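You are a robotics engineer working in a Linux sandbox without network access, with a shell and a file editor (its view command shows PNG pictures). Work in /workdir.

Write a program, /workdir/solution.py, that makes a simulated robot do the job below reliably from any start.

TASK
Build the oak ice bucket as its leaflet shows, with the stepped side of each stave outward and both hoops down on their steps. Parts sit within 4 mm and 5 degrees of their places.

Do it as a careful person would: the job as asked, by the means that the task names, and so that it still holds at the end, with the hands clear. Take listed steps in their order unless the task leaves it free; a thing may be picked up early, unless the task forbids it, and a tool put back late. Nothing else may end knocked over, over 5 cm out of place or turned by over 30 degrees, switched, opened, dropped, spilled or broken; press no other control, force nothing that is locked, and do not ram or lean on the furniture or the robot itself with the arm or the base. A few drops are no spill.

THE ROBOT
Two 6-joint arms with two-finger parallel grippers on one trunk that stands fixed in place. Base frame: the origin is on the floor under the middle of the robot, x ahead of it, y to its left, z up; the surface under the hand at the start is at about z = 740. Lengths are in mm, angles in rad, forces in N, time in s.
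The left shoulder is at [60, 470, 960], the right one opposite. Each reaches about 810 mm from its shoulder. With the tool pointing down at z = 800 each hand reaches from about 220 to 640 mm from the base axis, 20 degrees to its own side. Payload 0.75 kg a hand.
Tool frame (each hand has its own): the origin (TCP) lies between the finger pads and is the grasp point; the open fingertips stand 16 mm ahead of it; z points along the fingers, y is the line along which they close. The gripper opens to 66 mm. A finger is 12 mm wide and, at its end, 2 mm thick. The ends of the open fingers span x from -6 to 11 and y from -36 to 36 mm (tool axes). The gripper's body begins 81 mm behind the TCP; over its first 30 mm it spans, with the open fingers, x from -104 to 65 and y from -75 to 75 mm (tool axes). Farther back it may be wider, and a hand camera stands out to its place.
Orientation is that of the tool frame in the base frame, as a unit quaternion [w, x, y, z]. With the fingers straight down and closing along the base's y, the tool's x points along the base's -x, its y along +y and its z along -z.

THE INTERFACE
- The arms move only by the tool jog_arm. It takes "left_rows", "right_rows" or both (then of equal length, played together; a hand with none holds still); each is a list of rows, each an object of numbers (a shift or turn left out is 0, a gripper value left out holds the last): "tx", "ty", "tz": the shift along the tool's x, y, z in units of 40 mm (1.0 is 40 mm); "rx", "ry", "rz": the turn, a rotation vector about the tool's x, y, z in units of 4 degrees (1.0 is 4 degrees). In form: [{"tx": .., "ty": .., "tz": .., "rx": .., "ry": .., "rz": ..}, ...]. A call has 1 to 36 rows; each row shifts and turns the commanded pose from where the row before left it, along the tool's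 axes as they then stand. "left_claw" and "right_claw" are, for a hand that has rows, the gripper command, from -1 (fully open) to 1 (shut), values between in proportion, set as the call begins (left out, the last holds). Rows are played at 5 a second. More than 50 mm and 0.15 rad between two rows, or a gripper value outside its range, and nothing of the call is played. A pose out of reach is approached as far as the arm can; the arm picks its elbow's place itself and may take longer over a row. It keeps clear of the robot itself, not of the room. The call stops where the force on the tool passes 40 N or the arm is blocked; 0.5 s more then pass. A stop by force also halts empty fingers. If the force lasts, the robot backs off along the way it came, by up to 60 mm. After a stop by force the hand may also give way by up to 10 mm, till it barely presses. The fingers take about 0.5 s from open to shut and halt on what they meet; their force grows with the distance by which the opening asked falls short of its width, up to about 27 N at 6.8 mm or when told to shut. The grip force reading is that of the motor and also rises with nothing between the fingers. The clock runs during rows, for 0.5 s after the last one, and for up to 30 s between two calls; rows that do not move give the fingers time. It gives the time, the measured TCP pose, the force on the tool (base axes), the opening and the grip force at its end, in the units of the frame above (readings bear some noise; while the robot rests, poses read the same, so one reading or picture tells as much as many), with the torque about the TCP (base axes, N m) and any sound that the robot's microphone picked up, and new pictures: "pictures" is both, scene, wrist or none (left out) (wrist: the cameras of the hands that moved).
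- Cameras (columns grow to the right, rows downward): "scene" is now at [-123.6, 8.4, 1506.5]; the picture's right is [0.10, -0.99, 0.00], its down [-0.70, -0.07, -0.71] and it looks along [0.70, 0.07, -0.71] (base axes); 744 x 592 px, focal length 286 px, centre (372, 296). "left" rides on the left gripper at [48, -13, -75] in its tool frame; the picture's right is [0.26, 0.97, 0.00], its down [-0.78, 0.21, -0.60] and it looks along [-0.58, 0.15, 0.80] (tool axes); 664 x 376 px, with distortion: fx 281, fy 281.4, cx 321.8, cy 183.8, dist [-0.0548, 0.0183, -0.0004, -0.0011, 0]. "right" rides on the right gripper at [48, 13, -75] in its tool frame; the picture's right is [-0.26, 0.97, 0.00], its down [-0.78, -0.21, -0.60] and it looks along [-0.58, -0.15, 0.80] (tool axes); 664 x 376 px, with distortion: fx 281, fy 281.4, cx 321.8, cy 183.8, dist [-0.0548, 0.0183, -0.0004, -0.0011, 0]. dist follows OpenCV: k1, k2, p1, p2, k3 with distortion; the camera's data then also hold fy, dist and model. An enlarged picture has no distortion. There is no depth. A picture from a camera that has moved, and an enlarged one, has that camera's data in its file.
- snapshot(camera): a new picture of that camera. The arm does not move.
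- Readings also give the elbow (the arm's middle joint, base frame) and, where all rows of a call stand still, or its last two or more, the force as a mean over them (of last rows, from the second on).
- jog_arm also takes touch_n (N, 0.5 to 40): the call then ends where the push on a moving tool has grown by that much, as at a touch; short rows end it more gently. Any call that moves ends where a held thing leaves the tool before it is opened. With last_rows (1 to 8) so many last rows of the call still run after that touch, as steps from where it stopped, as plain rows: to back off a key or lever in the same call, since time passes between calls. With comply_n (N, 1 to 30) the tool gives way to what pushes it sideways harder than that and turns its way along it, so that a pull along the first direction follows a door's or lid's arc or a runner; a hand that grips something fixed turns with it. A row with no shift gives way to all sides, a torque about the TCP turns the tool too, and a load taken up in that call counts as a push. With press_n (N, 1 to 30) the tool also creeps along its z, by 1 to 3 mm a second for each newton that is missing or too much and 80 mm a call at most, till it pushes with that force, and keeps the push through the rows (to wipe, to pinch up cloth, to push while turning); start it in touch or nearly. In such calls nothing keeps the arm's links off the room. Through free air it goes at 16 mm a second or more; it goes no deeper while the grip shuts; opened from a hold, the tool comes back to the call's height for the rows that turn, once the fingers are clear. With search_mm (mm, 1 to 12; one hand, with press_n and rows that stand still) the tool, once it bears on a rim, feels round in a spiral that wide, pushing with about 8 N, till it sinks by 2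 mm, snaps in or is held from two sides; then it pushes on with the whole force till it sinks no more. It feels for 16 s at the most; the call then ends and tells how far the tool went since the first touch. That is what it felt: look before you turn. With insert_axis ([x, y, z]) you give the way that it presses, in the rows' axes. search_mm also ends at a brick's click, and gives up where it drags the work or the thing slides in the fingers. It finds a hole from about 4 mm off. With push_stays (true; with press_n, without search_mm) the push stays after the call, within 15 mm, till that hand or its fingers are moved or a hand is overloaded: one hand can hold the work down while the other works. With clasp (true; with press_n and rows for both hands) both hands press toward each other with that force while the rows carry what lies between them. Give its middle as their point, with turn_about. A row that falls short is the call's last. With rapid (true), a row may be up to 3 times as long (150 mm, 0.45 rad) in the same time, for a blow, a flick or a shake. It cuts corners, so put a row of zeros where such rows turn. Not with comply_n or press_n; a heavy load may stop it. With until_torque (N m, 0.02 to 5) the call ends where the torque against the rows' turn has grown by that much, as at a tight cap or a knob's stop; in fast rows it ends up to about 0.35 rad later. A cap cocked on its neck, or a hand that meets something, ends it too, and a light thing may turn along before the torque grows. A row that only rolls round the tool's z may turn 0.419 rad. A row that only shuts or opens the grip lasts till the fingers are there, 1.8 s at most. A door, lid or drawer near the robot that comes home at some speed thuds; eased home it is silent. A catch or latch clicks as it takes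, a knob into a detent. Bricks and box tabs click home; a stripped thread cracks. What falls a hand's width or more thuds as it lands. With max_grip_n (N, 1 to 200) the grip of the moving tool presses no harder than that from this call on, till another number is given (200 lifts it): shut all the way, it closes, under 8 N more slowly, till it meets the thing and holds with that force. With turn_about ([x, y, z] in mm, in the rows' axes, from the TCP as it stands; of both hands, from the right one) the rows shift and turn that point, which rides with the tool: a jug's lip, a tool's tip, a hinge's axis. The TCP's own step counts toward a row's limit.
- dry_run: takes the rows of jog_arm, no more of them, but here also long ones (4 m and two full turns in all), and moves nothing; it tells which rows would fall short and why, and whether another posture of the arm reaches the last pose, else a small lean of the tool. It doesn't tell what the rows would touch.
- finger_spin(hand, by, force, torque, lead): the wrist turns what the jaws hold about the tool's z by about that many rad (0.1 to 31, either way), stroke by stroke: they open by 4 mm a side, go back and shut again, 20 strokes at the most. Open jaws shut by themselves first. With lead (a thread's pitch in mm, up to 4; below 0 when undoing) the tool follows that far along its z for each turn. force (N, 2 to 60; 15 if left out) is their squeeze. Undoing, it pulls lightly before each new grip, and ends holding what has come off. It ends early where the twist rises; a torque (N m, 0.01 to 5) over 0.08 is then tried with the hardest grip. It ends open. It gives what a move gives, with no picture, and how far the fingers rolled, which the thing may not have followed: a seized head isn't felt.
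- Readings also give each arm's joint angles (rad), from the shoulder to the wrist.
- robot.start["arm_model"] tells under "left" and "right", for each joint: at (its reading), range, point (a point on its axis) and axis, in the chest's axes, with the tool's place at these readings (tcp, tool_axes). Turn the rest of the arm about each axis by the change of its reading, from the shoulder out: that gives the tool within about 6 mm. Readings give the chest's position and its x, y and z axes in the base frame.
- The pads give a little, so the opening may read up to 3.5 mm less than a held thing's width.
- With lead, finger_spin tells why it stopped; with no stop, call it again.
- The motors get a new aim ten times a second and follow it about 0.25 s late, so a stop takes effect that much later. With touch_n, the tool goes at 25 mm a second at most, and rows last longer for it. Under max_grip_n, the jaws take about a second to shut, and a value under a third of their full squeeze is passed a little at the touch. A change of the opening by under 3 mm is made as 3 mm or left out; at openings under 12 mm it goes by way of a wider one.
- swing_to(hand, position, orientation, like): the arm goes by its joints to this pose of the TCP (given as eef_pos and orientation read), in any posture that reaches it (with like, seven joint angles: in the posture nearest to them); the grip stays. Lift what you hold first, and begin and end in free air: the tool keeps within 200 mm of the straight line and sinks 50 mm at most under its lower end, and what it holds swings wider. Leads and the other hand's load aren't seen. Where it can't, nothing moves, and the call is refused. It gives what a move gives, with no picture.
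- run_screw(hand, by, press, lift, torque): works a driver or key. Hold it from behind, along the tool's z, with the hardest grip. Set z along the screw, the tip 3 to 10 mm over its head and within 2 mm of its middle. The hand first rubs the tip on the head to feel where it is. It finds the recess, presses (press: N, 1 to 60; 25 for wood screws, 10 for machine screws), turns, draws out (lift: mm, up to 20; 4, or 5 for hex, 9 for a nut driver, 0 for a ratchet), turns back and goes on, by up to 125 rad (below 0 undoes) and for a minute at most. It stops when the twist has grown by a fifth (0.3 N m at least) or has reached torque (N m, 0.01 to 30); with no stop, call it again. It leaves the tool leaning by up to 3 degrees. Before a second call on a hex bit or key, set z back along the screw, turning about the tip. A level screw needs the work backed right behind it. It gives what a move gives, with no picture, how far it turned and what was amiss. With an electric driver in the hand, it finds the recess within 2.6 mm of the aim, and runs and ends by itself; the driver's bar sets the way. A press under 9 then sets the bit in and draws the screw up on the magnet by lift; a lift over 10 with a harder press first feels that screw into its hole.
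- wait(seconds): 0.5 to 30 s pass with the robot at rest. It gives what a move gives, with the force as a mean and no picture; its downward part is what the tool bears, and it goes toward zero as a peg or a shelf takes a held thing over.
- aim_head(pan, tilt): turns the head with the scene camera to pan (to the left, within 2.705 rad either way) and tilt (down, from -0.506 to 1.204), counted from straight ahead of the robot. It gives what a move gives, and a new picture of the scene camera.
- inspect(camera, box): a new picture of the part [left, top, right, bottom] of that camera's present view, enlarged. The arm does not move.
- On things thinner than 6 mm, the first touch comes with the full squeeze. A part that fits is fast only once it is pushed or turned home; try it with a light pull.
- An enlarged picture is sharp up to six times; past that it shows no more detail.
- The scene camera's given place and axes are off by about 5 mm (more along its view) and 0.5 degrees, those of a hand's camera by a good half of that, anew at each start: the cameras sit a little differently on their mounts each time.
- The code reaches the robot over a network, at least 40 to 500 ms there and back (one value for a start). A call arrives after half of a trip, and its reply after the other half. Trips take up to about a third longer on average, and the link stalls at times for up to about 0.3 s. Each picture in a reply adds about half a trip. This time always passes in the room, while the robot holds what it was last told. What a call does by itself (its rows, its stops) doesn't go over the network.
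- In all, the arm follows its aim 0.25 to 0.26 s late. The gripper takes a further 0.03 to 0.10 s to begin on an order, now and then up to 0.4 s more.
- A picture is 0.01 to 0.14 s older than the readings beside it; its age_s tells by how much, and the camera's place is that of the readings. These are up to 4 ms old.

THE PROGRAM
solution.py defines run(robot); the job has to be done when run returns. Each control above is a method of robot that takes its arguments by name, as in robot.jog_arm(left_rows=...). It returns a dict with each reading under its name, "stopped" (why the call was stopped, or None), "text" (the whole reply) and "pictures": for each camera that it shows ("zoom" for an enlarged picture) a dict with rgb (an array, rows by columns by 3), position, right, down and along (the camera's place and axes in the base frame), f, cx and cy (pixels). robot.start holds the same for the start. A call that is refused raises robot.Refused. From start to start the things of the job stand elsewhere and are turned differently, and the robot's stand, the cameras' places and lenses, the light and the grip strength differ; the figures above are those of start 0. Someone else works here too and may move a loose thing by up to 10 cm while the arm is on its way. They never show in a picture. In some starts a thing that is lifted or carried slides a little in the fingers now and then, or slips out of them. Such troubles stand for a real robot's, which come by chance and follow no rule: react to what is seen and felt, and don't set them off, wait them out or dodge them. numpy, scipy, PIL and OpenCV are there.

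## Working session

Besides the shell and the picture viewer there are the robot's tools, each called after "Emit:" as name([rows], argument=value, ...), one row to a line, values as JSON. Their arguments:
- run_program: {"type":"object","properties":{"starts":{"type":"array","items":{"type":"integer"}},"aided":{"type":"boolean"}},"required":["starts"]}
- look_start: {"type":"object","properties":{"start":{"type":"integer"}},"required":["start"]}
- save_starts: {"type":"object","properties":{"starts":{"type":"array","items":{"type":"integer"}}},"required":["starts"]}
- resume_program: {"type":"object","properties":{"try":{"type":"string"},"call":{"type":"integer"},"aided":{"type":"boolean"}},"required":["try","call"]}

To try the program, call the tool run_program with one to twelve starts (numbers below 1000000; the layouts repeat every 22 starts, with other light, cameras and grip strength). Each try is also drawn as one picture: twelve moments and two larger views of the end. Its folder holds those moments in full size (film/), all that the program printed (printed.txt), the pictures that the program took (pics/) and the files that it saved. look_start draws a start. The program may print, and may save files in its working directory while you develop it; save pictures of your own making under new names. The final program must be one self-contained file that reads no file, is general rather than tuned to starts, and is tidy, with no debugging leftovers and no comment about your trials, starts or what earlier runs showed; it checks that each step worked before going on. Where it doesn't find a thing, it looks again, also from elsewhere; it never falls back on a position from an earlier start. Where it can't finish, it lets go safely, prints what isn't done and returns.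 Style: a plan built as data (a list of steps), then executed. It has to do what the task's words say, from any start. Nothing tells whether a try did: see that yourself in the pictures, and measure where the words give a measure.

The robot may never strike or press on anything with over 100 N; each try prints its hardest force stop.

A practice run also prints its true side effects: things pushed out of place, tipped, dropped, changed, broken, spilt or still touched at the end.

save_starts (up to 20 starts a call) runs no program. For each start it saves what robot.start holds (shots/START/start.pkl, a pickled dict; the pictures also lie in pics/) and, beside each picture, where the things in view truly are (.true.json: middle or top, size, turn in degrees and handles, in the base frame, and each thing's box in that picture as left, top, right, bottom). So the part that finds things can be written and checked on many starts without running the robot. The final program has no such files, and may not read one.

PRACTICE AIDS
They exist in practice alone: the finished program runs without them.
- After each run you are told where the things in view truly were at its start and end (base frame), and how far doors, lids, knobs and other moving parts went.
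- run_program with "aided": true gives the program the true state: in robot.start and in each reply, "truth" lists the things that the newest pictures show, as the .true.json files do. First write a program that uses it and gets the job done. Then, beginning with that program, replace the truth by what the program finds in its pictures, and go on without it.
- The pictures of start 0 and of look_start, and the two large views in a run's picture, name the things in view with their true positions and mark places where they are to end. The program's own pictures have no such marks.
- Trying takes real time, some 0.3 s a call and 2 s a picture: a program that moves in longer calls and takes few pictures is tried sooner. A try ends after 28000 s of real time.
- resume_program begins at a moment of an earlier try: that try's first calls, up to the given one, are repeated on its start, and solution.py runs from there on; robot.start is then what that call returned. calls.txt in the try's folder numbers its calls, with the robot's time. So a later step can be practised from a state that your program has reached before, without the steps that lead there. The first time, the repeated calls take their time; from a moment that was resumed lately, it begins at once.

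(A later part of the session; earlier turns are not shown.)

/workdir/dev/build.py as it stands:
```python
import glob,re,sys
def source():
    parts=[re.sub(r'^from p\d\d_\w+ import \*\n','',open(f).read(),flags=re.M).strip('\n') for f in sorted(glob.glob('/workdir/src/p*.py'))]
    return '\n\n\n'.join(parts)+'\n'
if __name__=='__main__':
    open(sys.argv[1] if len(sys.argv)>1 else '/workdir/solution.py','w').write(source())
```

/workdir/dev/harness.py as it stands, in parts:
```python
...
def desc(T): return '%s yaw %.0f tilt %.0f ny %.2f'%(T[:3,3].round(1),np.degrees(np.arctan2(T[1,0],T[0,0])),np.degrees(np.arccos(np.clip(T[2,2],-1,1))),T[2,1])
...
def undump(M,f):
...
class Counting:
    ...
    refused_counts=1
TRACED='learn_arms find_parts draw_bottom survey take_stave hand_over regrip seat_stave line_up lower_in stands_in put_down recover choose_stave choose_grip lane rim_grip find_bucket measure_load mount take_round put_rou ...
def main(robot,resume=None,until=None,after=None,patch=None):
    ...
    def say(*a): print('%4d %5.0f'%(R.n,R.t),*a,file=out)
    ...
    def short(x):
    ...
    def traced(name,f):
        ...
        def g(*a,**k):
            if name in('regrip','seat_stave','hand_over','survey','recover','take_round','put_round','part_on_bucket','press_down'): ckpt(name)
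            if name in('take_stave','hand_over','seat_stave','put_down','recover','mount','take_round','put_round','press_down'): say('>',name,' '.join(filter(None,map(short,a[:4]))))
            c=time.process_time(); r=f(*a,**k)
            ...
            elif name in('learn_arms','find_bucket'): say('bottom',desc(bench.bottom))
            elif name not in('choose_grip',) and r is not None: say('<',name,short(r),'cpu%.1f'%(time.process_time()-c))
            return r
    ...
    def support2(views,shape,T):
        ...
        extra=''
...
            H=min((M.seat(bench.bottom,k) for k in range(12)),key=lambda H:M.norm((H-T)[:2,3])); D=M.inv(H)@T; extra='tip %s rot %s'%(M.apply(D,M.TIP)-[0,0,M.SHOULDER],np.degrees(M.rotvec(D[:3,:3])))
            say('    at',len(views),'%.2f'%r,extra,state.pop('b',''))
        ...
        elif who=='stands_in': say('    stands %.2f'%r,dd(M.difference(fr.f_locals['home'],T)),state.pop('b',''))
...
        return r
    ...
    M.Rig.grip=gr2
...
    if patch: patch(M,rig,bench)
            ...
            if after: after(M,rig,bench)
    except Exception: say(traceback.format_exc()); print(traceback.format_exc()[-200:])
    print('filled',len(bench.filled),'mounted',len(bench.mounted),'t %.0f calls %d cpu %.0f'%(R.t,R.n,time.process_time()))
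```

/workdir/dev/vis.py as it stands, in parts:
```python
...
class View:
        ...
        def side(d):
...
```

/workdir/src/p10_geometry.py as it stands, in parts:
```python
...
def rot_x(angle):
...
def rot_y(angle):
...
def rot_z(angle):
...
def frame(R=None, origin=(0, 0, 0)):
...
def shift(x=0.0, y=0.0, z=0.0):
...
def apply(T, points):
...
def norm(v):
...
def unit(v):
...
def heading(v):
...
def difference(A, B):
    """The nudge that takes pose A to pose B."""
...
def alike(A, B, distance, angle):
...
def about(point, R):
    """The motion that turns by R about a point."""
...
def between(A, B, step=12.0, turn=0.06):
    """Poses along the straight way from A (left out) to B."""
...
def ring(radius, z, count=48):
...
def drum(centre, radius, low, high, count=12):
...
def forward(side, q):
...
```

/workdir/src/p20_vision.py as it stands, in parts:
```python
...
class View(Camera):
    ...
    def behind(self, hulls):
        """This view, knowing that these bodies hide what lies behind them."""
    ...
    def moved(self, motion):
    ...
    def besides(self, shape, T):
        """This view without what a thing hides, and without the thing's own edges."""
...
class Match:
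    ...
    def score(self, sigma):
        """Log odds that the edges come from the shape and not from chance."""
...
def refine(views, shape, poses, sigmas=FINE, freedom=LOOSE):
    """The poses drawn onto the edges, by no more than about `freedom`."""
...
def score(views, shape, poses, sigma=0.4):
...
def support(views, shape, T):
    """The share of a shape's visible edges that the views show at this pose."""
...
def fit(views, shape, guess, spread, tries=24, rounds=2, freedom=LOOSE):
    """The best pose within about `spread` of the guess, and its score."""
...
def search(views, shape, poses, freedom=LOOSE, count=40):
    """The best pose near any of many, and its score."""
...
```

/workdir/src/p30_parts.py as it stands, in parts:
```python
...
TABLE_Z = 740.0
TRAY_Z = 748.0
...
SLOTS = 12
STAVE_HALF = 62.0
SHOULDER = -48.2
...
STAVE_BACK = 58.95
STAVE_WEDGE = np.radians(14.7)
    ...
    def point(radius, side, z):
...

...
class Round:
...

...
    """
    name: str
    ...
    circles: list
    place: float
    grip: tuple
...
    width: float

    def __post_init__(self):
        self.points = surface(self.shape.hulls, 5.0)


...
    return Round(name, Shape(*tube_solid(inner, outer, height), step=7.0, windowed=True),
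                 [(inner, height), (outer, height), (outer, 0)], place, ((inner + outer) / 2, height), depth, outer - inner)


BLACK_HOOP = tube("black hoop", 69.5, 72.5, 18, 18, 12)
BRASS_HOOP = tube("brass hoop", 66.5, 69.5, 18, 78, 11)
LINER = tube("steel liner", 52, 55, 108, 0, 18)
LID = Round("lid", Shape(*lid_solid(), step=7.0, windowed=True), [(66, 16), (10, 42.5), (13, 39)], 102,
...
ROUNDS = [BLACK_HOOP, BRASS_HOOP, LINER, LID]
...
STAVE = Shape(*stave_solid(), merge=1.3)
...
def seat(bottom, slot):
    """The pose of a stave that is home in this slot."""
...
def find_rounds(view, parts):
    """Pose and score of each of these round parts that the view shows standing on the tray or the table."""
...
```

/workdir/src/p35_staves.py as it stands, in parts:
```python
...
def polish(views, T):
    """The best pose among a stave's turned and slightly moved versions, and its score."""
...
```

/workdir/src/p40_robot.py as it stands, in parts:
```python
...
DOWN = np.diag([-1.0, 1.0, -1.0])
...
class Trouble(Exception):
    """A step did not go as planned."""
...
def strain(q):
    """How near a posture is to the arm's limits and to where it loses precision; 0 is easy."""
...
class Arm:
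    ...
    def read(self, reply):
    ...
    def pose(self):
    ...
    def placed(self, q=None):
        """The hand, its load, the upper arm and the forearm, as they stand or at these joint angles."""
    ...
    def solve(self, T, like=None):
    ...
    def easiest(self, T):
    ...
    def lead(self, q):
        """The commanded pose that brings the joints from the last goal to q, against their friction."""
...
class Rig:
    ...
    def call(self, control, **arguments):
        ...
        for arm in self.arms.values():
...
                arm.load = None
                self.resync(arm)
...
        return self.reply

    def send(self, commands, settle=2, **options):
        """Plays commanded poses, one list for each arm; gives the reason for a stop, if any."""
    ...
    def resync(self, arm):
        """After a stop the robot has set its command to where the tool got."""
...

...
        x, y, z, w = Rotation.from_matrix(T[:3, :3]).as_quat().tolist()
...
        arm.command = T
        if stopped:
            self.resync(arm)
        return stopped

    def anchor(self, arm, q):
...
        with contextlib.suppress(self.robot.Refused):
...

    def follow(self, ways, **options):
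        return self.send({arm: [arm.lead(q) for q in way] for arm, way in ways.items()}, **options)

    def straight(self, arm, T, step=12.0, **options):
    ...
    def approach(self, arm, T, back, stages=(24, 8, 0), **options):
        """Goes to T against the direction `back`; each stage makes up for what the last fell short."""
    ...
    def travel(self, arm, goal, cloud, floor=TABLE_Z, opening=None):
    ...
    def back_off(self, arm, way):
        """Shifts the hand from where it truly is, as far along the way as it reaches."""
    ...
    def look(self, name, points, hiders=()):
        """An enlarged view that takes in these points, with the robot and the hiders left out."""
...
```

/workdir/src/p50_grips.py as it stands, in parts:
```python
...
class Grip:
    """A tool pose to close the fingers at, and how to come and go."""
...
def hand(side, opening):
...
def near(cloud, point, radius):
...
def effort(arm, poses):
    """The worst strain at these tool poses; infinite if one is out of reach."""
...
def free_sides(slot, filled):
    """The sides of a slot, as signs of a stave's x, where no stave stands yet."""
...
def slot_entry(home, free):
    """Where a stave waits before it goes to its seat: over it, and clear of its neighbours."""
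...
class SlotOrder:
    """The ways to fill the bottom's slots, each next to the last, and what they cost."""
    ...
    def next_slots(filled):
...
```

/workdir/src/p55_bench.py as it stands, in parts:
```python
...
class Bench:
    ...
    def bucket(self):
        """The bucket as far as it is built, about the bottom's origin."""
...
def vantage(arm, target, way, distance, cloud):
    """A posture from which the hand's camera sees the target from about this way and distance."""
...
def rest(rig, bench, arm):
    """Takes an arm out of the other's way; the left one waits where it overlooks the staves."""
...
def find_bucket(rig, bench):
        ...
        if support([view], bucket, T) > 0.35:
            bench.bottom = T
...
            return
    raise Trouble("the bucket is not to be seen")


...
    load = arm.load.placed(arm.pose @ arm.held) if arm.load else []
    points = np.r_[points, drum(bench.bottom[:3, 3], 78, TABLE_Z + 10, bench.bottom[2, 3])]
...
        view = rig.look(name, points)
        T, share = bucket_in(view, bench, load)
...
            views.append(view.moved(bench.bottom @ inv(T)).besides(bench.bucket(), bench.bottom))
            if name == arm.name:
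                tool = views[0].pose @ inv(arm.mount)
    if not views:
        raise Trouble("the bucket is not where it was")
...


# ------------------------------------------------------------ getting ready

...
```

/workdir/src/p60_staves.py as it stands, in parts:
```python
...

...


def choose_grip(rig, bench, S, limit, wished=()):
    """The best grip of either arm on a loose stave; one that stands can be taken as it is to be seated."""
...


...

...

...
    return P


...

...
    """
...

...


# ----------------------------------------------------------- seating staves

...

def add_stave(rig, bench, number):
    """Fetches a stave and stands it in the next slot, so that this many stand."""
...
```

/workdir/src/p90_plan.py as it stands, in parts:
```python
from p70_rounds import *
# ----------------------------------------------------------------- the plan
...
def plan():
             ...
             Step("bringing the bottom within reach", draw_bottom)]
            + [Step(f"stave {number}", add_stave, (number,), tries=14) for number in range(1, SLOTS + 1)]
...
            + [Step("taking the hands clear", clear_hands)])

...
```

```bash
cd /workdir; ls src runs | tail -32 | tr '\n' ' '; python - <<'EOF'
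s=open('src/p40_robot.py').read()
a=s.index('    def anchor(self'); b=s.index('    def follow(self')
s=s[:a]+'''    def swing(self, arm, T, like):
        """Commands a nearby pose outright, in the posture with about these joint readings."""
        x, y, z, w = Rotation.from_matrix(T[:3, :3]).as_quat().tolist()
        stopped = self.call("swing_to", hand=arm.name, position=T[:3, 3].tolist(), orientation=[w, x, y, z],
                            like=np.insert(like, 2, 0).tolist())["stopped"]
        arm.command = T
        if stopped:
            self.resync(arm)
        return stopped

    def anchor(self, arm, q):
        """Ends the drift that rows gather."""
        with contextlib.suppress(self.robot.Refused):
            self.swing(arm, arm.lead(q), q - arm.offset)

'''+s[b:]
s=s.replace('''            if arm.load is STAVE and arm.width < 1.5:
                arm.load = None
                self.resync(arm)
                raise Trouble(f"the stave slipped from the {arm.name} hand")
''','''            gone = "left the tool" in str(self.reply["stopped"]) and arm.width < 2.5
            if arm.load and (gone or arm.load in (STAVE, LID.shape) and arm.width < 1.5):
                arm.load = None
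                self.resync(arm)
                raise Trouble(f"what the {arm.name} hand held has slipped out")
''')
open('src/p40_robot.py','w').write(s)

s=open('src/p55_bench.py').read()
a=s.index('def aligned_views'); b=s.index('# ------------------------------------------------------------ getting ready')
s=s[:a]+'''def aligned_views(rig, bench, arm, points, cameras=("scene",)):
    """The hand's view and those of other cameras, each set right by the bucket in it; and the tool's pose."""
    load = arm.load.placed(arm.pose @ arm.held) if arm.load else []
    points = np.r_[points, drum(bench.bottom[:3, 3], 78, TABLE_Z + 10, bench.bottom[2, 3])]
    views, tool = [], arm.pose
    for name in (arm.name, *cameras):
        view = rig.look(name, points)
        T, share = bucket_in(view, bench, load)
        if share > 0.33:
            views.append(view.moved(bench.bottom @ inv(T)).besides(bench.bucket(), bench.bottom))
            if name == arm.name:
                tool = views[0].pose @ inv(arm.mount)
    if not views:
        raise Trouble("the bucket is not where it was")
    return views, tool


'''+s[b:]
s=s.replace('''            bench.bottom = T
            return
''','''            bench.bottom = T
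            view = view.besides(bucket, T)
            bench.filled |= {slot for slot in SlotOrder.next_slots(bench.filled)
                             if support([view.behind(STAVE.placed(seat(T, slot)))], STAVE, seat(T, slot)) > 0.52}
            return
''')
open('src/p55_bench.py','w').write(s)

s=open('src/p60_staves.py').read()
a=s.index('# ----------------------------------------------------------- seating staves'); b=s.index('def add_stave')
s=s[:a]+'''# ------------------------------------------------- lining up with the bucket

def load_at_bucket(rig, bench, arm, cameras):
    """The pose of what the hand holds, measured against the bucket."""
    outline = np.concatenate(arm.load.placed(arm.pose @ arm.held))
    views, tool = aligned_views(rig, bench, arm, outline, cameras)
    P, _ = fit(views, arm.load, tool @ arm.held, [1, 1, 1, 0.012, 0.012, 0.012], 12, 1, (3, 3, 3, 0.04, 0.04, 0.04))
    if support(views, arm.load, P) < 0.33:
        measure_load(rig, arm)
        raise Trouble("what the hand holds has slid in the fingers")
    arm.held = inv(tool) @ P
    return P


def line_up(rig, bench, arm, aim, tip, away, tolerance, cameras=("scene",)):
    """Brings the load to the aim, its point `tip` within the tolerance; gives how much too high that is.

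    The joints stick, so each try comes down the same way, from over and `away`, shifted by the last miss.
    """
    P = load_at_bucket(rig, bench, arm, cameras)
    order = arm.solve(arm.command, arm.reading)
    order = arm.reading if order is None else order
    goal, gain, run_up = shift(*1.5 * away + 3 * UP) @ aim, 1.0, None
    for attempt in range(14):
        T = goal @ inv(P) @ arm.pose
        q, above = arm.solve(T, arm.joints), arm.solve(shift(*3 * away + 12 * UP) @ T, arm.joints)
        if q is None or above is None:
            raise Trouble("the place is out of the arm's reach")
        if run_up is None:
            run_up = np.minimum(above - q, [1, -0.002, 1, 1, 1, 1])
            run_up += 2.3 * arm.lag * np.sign(run_up)
        order = order + gain * (q - arm.joints)
        if any(rig.swing(arm, forward(arm.side, angles), angles) for angles in (order + run_up, order)):
            raise Trouble("something is in the way at the bucket")
        P = load_at_bucket(rig, bench, arm, cameras)
        miss = (apply(P, tip) - apply(aim, tip)) @ aim[:3, :3]
        turn = difference(aim, P)[3:] * [1, 1, arm.load is STAVE]
        ease = 1 + max(0, attempt - 1) / 6
        if (np.abs(miss[:2]) < np.multiply(tolerance, ease)).all() and miss[2] < 3 and norm(turn) < 0.024 * ease:
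            return miss[2]
        goal, gain = aim, 0.9 if norm(miss * [1, 1, 0.5]) > 1.6 else 0.55
    raise Trouble("the part could not be lined up with its place")


def lower_in(rig, arm, height, depth, drift=(0, 0, 0)):
    """Lowers the load onto a rim this far below, wriggles it if it stays there, and takes it in to the depth."""
    rim = arm.pose[2, 3] - height
    low = shift(z=-height - 7) @ arm.command
    rig.send({arm: between(arm.command, low, 1.5)})
    for radius in (2, 3.5, 5):
        if rim - arm.pose[2, 3] < 3:
            rig.send({arm: [shift(*point) @ low for point in ring(radius, -radius / 2, 10)] + [low]})
    if rim - arm.pose[2, 3] < 3:
        return False
    rig.send({arm: between(low, shift(*drift + (7 - depth) * UP) @ low, 2 + depth / 40)})
    return True


# ----------------------------------------------------------- seating staves

TIP = np.array([0, 0, -STAVE_HALF])
TENON_LENGTH = STAVE_HALF + SHOULDER
HOVER = 3.5


def stands_in(rig, bench, arm, slot):
    """How far over its seat a stave stands in this slot."""
    home = seat(bench.bottom, slot)
    views, _ = aligned_views(rig, bench, arm, stave_corners(home))
    poses = refine(views, STAVE, np.array([shift(z=up) @ home for up in range(0, 15, 2)]),
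                   freedom=(1, 1, 3, 0.02, 0.02, 0.02))
    S = poses[score(views, STAVE, poses).argmax()]
    if support(views, STAVE, S) < 0.3 or norm(apply(S, TIP)[:2] - home[:2, 3]) > 3:
        raise Trouble("the stave did not stay in its slot")
    return S[2, 3] - home[2, 3]


def seat_stave(rig, bench, arm, slot):
    """Puts the held stave's tenon into the slot, lets go and looks that it stands."""
    home, free = seat(bench.bottom, slot), free_sides(slot, bench.filled)
    away = home[:3, :3] @ {0: [0, 2, 0], 1: [sum(free), 0.3, 0], 2: [0, 0, 0]}[len(free)]
    aim = shift(z=TENON_LENGTH + HOVER) @ about(apply(home, TIP), rot(0.013 * np.cross(UP, away))) @ home
    entry = arm.solve(slot_entry(home, free) @ inv(arm.held), arm.easiest(home @ inv(arm.held)))
    rig.travel(arm, entry, bench.cloud(), TABLE_Z + 30)
    for _ in range(4):
        height = HOVER + line_up(rig, bench, arm, aim, TIP, away, (0.55, 0.45))
        hover = arm.command
        if (lower_in(rig, arm, height, TENON_LENGTH + 6, -2.5 * home[:3, 1])
                and load_at_bucket(rig, bench, arm, ("scene",))[2, 3] < home[2, 3] + 7):
            break
        rig.send({arm: between(arm.command, shift(z=22) @ hover, 3) + between(shift(z=22) @ hover, hover, 4)})
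    else:
        raise Trouble("the stave did not go into its slot")
    rig.send({arm: between(arm.command, shift(z=4) @ arm.command, 2)}, settle=0)
    let_go(rig, arm, 22, unit(UP - arm.pose[:3, 2]) * 50)
    for _ in range(3):
        height = stands_in(rig, bench, arm, slot)
        if height < 2:
            break
        rig.grip(arm, 0)
        rig.approach(arm, frame(arm.pose[:3, :3], apply(home, (0, -1.5, STAVE_HALF - 10))) @ shift(-2, 0, -16),
                     UP, (height + 25, height + 14, 0))
        rig.back_off(arm, 45 * UP)
    bench.filled |= {slot}
    rest(rig, bench, arm)


'''+s[b:]
a=s.index('def measure_held_stave'); b=s.index('def choose_grip')
s=s[:a]+'''def measure_load(rig, arm):
    """Looks how the thing in the hand lies in the fingers."""
    shape, guess = arm.load, arm.pose @ arm.held
    outline = np.concatenate(shape.placed(guess))
    view = rig.look(arm.name, outline + 0.15 * (outline - outline.mean(0)))
    P, _ = fit([view], shape, guess, [2, 2, 2, 0.06, 0.06, 0.06], 30)
    if support([view], shape, P) < 0.55:
        slides = itertools.product(np.arange(-0.3, 0.31, 0.1), np.arange(-1.5, 1.6, 0.12), (-12, 0, 12), (-6, 0, 6))
        poses = [arm.pose @ about(8 * UP, rot_y(turn) @ rot_x(roll)) @ shift(x, 0, z) @ arm.held
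                 for roll, turn, x, z in slides]
        P = max(P, search([view], shape, np.array(poses))[0], key=lambda T: score([view], shape, T[None]))
    if shape is STAVE:
        P, _ = polish([view], P)
    if support([view], shape, P) < 0.3:
        raise Trouble(f"the {arm.name} hand's camera does not show what it should hold")
    arm.held = arm.mount @ inv(view.pose) @ P


'''+s[b:]
s=s.replace('measure_held_stave','measure_load')
open('src/p60_staves.py','w').write(s)

s=open('src/p30_parts.py').read()
s=s.replace('''    """A round part: its shape, its circles as (radius, z), and the height of its place over the bottom."""''',
'''    """A round part: its circles as (radius, z), the height of its place over the bottom, and how to hold it.

    The fingers meet it at `grip` (radius, z), reach `depth` past that, and then stand `width` apart.
    """''')
s=s.replace('''    place: float

''','''    place: float
    grip: tuple
    depth: float
    width: float

''')
s=s.replace('''def tube(name, inner, outer, height, place):''','''def tube(name, inner, outer, height, place, depth):''')
s=s.replace("(outer, 0)], place)","(outer, 0)], place, ((inner + outer) / 2, height), depth, outer - inner)")
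s=s.replace("18, 18)","18, 18, 12)").replace("18, 78)","18, 78, 11)").replace("108, 0)","108, 0, 18)")
s=s.replace("(13, 39)], 102)","(13, 39)], 102,\n            (0, 36), 12, 26)")
s=s.replace("@dataclass\nclass Round","@dataclass(eq=False)\nclass Round")
s=s.replace("STAVE_BACK = 58.95","STAVE_TOP = 110.2\nSTAVE_BACK = 58.95")
open('src/p30_parts.py','w').write(s)
EOF
cat > src/p70_rounds.py <<'EOF'
from p65_bottom import *
# --------------------------------------------- the hoops, the liner, the lid

YAWS = [frame(rot_z(yaw)) for yaw in np.arange(24) * np.pi / 12]
TILTS = (0, 0.2, -0.2, 0.4, -0.4, 0.6, -0.6, 0.75, -0.75)


def fingertips_at(point, tilt, flip, depth=0.0):
    """The tool pose whose fingers close along y and end this far past the point."""
    return frame(rot_y(tilt) @ DOWN @ rot_z(flip), point) @ shift(-2, 0, depth - 16)


def release_height(part, G):
    """How low over the bottom a part can be brought before the fingers meet the staves."""
    return max(part.place, STAVE_TOP + 1.5 - hand(1, round(part.width) + 8).height(G))


def best_turn(arm, bench, part, G):
    """The least effort to bring a part, held by the grip G, onto the bucket; and the bucket's frame turned to suit."""
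    heights = STAVE_TOP + 30, release_height(part, G) - 4
    return min(((effort(arm, [bench.bottom @ turn @ shift(z=z) @ G for z in heights]), bench.bottom @ turn)
                for turn in YAWS), key=lambda entry: entry[0])


def round_grip(rig, bench, part):
    """The best grip on a round part that also serves for putting it in its place."""
    P, options = bench.rounds[part.name], []
    cloud = near(bench.cloud(part), P[:3, 3], 330)
    opening = round(part.width) + 26
    for arm, tilt, flip in itertools.product(rig.arms.values(), TILTS, (0, np.pi)):
        G = fingertips_at((0, *part.grip), tilt, flip, part.depth - 3 * abs(tilt))
        placing = best_turn(arm, bench, part, G)[0] + 3 * tilt ** 2
        for T in P @ np.array(YAWS) @ G if placing < np.inf else []:
            cost = placing + effort(arm, [T, T @ shift(z=-STAND_OFF), shift(z=60) @ T])
            cost += sum(2.0 for F in bench.failed_grips if alike(T, F, 25, 0.5))
            if cost < np.inf and hand(arm.side, opening).height(T) > TABLE_Z + 3:
                options.append(Grip(cost, arm, T, opening, part.width))
    own = np.float32(apply(P, part.points))
    for grip in sorted(options, key=lambda grip: grip.cost):
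        body = hand(grip.arm.side, opening)
        if min(body.gap(grip.back(back), cloud) for back in (0, 30, 60)) > 5 and body.gap(grip.pose, own) > 2:
            return grip
    raise Trouble(f"there is no room to grip the {part.name}")


def find_round(rig, bench, part):
    """Looks for a round part from the head: where it was, then all over the table."""
    last = bench.rounds.pop(part.name, shift(480, -280, TRAY_Z))
    waiting = [other for other in ROUNDS if other not in bench.mounted]
    for spot, radius in ((last[:3, 3], 190), ((480, -250), 330), (bench.bottom[:3, 3], 260), ((480, 100), 380)):
        view = rig.look("scene", drum(spot, radius, TABLE_Z, TABLE_Z + 60)).besides(bench.bucket(), bench.bottom)
        for name, (T, _) in find_rounds(view, waiting).items():
            if norm((T - bench.bottom)[:2, 3]) > 100:
                bench.rounds[name] = T
        if part.name in bench.rounds:
            return
    raise Trouble(f"the {part.name} is not to be seen")


def take_round(rig, bench, part):
    """Goes to a round part, makes sure of it from close by, grips it and lifts it."""
    grip, P = round_grip(rig, bench, part), bench.rounds[part.name]
    arm, back = grip.arm, -grip.pose[:3, 2]
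    rig.travel(arm, arm.solve(grip.back(STAND_OFF), arm.easiest(grip.pose)), bench.cloud(), opening=grip.opening)
    view = rig.look(arm.name, apply(P, part.points * [1.15, 1.15, 1]))
    seen, _ = fit([view], part.shape, P, [4, 4, 3, 0.03, 0.03, 0], 30, freedom=(8, 8, 4, 0.05, 0.05, 1e-4))
    if support([view], part.shape, seen) < 0.4:
        raise Trouble(f"the {part.name} is not where it was seen")
    T = seen @ inv(P) @ grip.pose
    if rig.approach(arm, T, back) or shortfall(arm, T) > 5:
        bench.failed_grips.append(T)
        raise Trouble(f"the fingers did not get to the {part.name}")
    rig.grip(arm, 0, settle=5)
    arm.load, arm.held = part.shape, inv(arm.pose) @ seen
    del bench.rounds[part.name]
    rig.back_off(arm, 60 * UP)
    try:
        measure_load(rig, arm)
    finally:
        if arm.load and (arm.pose @ arm.held)[2, 3] < seen[2, 3] + 15:
            bench.failed_grips.append(T)
            let_go(rig, arm, grip.opening, 30 * UP)
    if not arm.load:
        raise Trouble(f"the {part.name} did not come up with the hand")


def watch_bucket(rig, bench, arm):
    """Takes a hand to where it sees the bucket from its side."""
    middle = bench.bottom[:3, 3] + 80 * UP
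    rig.travel(arm, vantage(arm, middle, (-0.1, arm.side, 0.9), 330, bench.cloud()), bench.cloud(), TABLE_Z + 40)


def put_round(rig, bench, arm, part):
    """Brings a part over the bucket, lowers it as far as the fingers allow and lets go."""
    other = rig.other(arm)
    cost, base = best_turn(arm, bench, part, inv(arm.held))
    if cost == np.inf:
        put_down(rig, bench, arm)
        raise Trouble(f"the {part.name} hangs so that its place is out of reach")
    aim = base @ shift(z=STAVE_TOP + 6)
    watch_bucket(rig, bench, other)
    rig.travel(arm, arm.easiest(shift(z=24) @ aim @ inv(arm.held)), bench.cloud(), TABLE_Z + 30)
    for _ in range(3):
        height = 6 + line_up(rig, bench, arm, aim, np.zeros(3), np.zeros(3), (0.7, 0.7), ("scene", other.name))
        hover, depth = arm.command, STAVE_TOP - release_height(part, inv(arm.held))
        if (lower_in(rig, arm, height, max(7, depth + 3))
                and load_at_bucket(rig, bench, arm, ("scene", other.name))[2, 3]
                < base[2, 3] + STAVE_TOP - 0.6 * depth):
            break
        rig.send({arm: between(arm.command, shift(z=22) @ hover, 4) + between(shift(z=22) @ hover, hover, 4)})
    else:
        raise Trouble(f"the {part.name} did not go on")
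    let_go(rig, arm, part.width + 10, 60 * UP)


def part_on_bucket(rig, bench, part):
    """The pose of a round part on the bucket, or None if it is not there."""
    for arm in rig.arms.values():
        watch_bucket(rig, bench, arm)
    views, _ = aligned_views(rig, bench, rig.right, drum(bench.bottom[:3, 3], 78, 800, 925), ("scene", "left"))
    leans = (-0.12, -0.06, 0, 0.06, 0.12) if part is not LINER else (0,)
    poses = [bench.bottom @ frame(rot([a, b, 0]), (0, 0, z)) for a in leans for b in leans
             for z in np.arange(part.place, STAVE_TOP + 8, 3)]
    P, _ = search(views, part.shape, np.array(poses), (3, 3, 6, 0.08, 0.08, 1e-4))
    return P if support(views, part.shape, P) > 0.35 else None


def press_down(rig, bench, part, P):
    """Runs a fingertip down onto a ring where it stands highest, presses, and draws it outward there."""
    inner, height = part.circles[0]
    high = heading(bench.bottom[:2, 3] - P[:2, 3] - inner * P[:2, 2])
    opening, options = 30, []
    for arm, turn, tilt, flip in itertools.product(rig.arms.values(), (0, 0.25, -0.25, 0.5, -0.5), TILTS, (0, np.pi)):
        R = rot_z(high + turn - np.pi / 2)
        spot = apply(P, P[:3, :3].T @ R[:, 1] * (inner + 0.5) + height * UP)
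        T = frame(R, spot) @ fingertips_at((0, -opening / 2, 0), tilt, flip, -6 * abs(np.sin(tilt)))
        over = max(25, bench.bottom[2, 3] + STAVE_TOP + 25 - spot[2])
        cost = effort(arm, [shift(z=-10) @ T, shift(z=over) @ T]) + 3 * tilt ** 2 + 4 * abs(turn)
        options.append((cost, arm, T, R[:, 1], over))
    cost, arm, T, out, over = min(options, key=lambda option: option[0])
    if cost == np.inf:
        raise Trouble(f"the {part.name} is out of reach")
    rig.travel(arm, arm.solve(shift(z=over) @ T, arm.easiest(T)), bench.cloud(), opening=opening)
    _, tool = aligned_views(rig, bench, arm, drum(bench.bottom[:3, 3], 75, 800, 880), ())
    T = shift(*(arm.pose - tool)[:3, 3]) @ T
    rig.approach(arm, shift(*2 * out + 5 * UP) @ T, UP, (over - 15, 4, 0))
    for outward, down in ((-0.5, -3), (-0.5, 10), (8, 10)):
        rig.straight(arm, shift(*outward * out - down * UP) @ T, 2, settle=1)
    rig.back_off(arm, (over + 15) * UP)


def mount(rig, bench, part):
    """Fetches a round part, puts it on the bucket and sees it down to its place."""
    for _ in range(14):
        P = None if carrier(rig) or part.name in bench.rounds else part_on_bucket(rig, bench, part)
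        if P is None:
            if not carrier(rig):
                for arm in rig.arms.values():
                    rest(rig, bench, arm)
                find_round(rig, bench, part)
                take_round(rig, bench, part)
            put_round(rig, bench, carrier(rig), part)
        elif abs(P[2, 3] - bench.bottom[2, 3] - part.place) + 60 * norm(P[:2, 2]) < 2.5:
            bench.mounted.append(part)
            return
        elif part is LID:
            bench.rounds[part.name] = P
            take_round(rig, bench, part)
        else:
            press_down(rig, bench, part, P)
    raise Trouble(f"the {part.name} does not go down to its place")


def clear_hands(rig, bench):
    for arm in rig.arms.values():
        rest(rig, bench, arm)
EOF
python - <<'EOF'
s=open('/workdir/src/p90_plan.py').read()
s=s.replace("from p65_bottom","from p70_rounds")
s=s.replace("for number in range(1, SLOTS + 1)])","for number in range(1, SLOTS + 1)]\n            + [Step(part.name, mount, (part,)) for part in ROUNDS]\n            + [Step(\"taking the hands clear\", clear_hands)])")
open('/workdir/src/p90_plan.py','w').write(s)
s=open('/workdir/dev/harness.py').read()
s=s.replace("measure_held_stave","measure_load").replace("push_home","lower_in").replace(" mount'.split()"," mount take_round put_round part_on_bucket press_down round_grip'.split()")
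s=s.replace("'survey','recover'): ckpt","'survey','recover','take_round','put_round','part_on_bucket','press_down'): ckpt")
s=s.replace("'put_down','recover','mount'): say","'put_down','recover','mount','take_round','put_round','press_down'): say")
s=s.replace("short(r[1] if name=='line_up' else r)","short(r)")
s=s.replace("        if who=='stave_at_bucket':\n","        if who in('load_at_bucket','part_on_bucket') and shape is not M.STAVE:\n            say('    %s'%who[:7],len(views),'%.2f'%r,T[:3,3]-bench.bottom[:3,3],'n',np.degrees(T[:2,2]),state.pop('b',''))\n        elif who=='load_at_bucket':\n")
s=s.replace("        else: say('    %s %.2f'%(who,r),desc(T))","        elif who in('find_bucket','<setcomp>') and shape is M.STAVE: r>.35 and say('    slot? %.2f'%r)\n        else: say('    %s %.2f'%(who,r),desc(T))")
s=s.replace("    M.print=lambda *a:(say('PRINT',*a),print('%d'%R.n,*a))","    M.print=lambda *a:say('PRINT',*a)")
s=s.replace("print(traceback.format_exc()[-700:])","print(traceback.format_exc()[-200:])")
s=s.replace("print('filled',len(bench.filled),","print('filled',len(bench.filled),'mounted',len(bench.mounted),")
open('/workdir/dev/harness.py','w').write(s)
EOF
cat > dev/t_round.py <<'EOF'
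from harness import *
M=load(); globals().update({k:v for k,v in vars(M).items() if not k.startswith('__')})
for run,c in (('016_start0',277),('016_start8',222)):
    rig,bench,_=undump(M,open(f'/workdir/runs/{run}/ck/{c}.pkl','rb')); bench.filled=frozenset(range(12)); bench.staves=[]
    print({k:T[:3,3].round() for k,T in bench.rounds.items()}, bench.bottom[:3,3])
    for p in ROUNDS:
        t=time.time(); g=round_grip(rig,bench,p); G=inv(bench.rounds[p.name])@g.pose
        print(p.name,g.arm.name,round(g.cost,2),G[:3,3],G[:3,2]*10,'release',release_height(p,G),best_turn(g.arm,bench,p,G)[0],'%.1fs'%(time.time()-t))
    for a in rig.arms.values():
        q=vantage(a,bench.bottom[:3,3]+80*UP,(-.1,a.side,.9),330,bench.cloud()); print(a.name,(forward(a.side,q)@a.mount)[:3,3],strain(q))
EOF
cd dev; python t_round.py
```

```text
011_start12 012_start12 013_start12 014_start12 015_start0 015_start1 015_start10 015_start16 015_start18 015_start2 015_start3 015_start5 015_start6 015_start7 016_start0 016_start8 017_start0 018_start8  src: __pycache__ p10_geometry.py p20_vision.py p30_parts.py p35_staves.py p40_robot.py p45_calibration.py p50_grips.py p55_bench.py p60_staves.py p65_bottom.py p90_plan.py {'steel liner': array([ 621., -351.,  748.]), 'black hoop': array([ 616., -186.,  748.]), 'brass hoop': array([ 458., -344.,  748.]), 'lid': array([ 453., -179.,  748.])} [438.6  43.4 765.8]
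black hoop right 0.14 [-71.   -2.9  22.1] [ 0.   2.  -9.8] release 106.06477497216044 0 0.1s
brass hoop right 0.12 [ 3.1 68.  23.1] [-2.  -0.  -9.8] release 105.08470839431928 0 0.1s
steel liner right 0.6 [-38.9  36.7 106.5] [ 2.8  2.8 -9.2] release 21.510334753100352 0.11719220342133332 0.1s
lid right 0.49 [-0.2  0.  41.6] [ 3.9  0.  -9.2] release 102 0.012325971434152656 0.1s
left [ 387.3  282.7 1067.2] 0
right [ 391.4 -211.8 1049.6] 0
{'steel liner': array([ 549., -402.,  748.]), 'black hoop': array([ 554., -211.,  748.]), 'lid': array([ 332., -221.,  748.]), 'brass hoop': array([ 387., -397.,  748.])} [417.7 -20.1 766.2]
black hoop right 0 [-60.5  37.2  22. ] [  0.  -0. -10.] release 105.7 0 0.1s
brass hoop right 0 [ 2. 68. 23.] [ -0.  -0. -10.] release 104.69999999999989 0 0.1s
steel liner right 0 [  2.   53.5 106. ] [  0.  -0. -10.] release 21.700000000000003 0 0.1s
lid right 0.12 [ 2.9  0.  40.1] [-2.  -0.  -9.8] release 102 0 0.1s
left [ 407.6  240.8 1048.1] 0
right [ 398.  -266.8 1064.5] 0
```

```bash
cd /workdir; cat > solution.py <<'EOF'
import sys; sys.path.insert(0,'/workdir/dev')
import harness
def run(robot): harness.main(robot)
EOF
```

```text
(no output)
```

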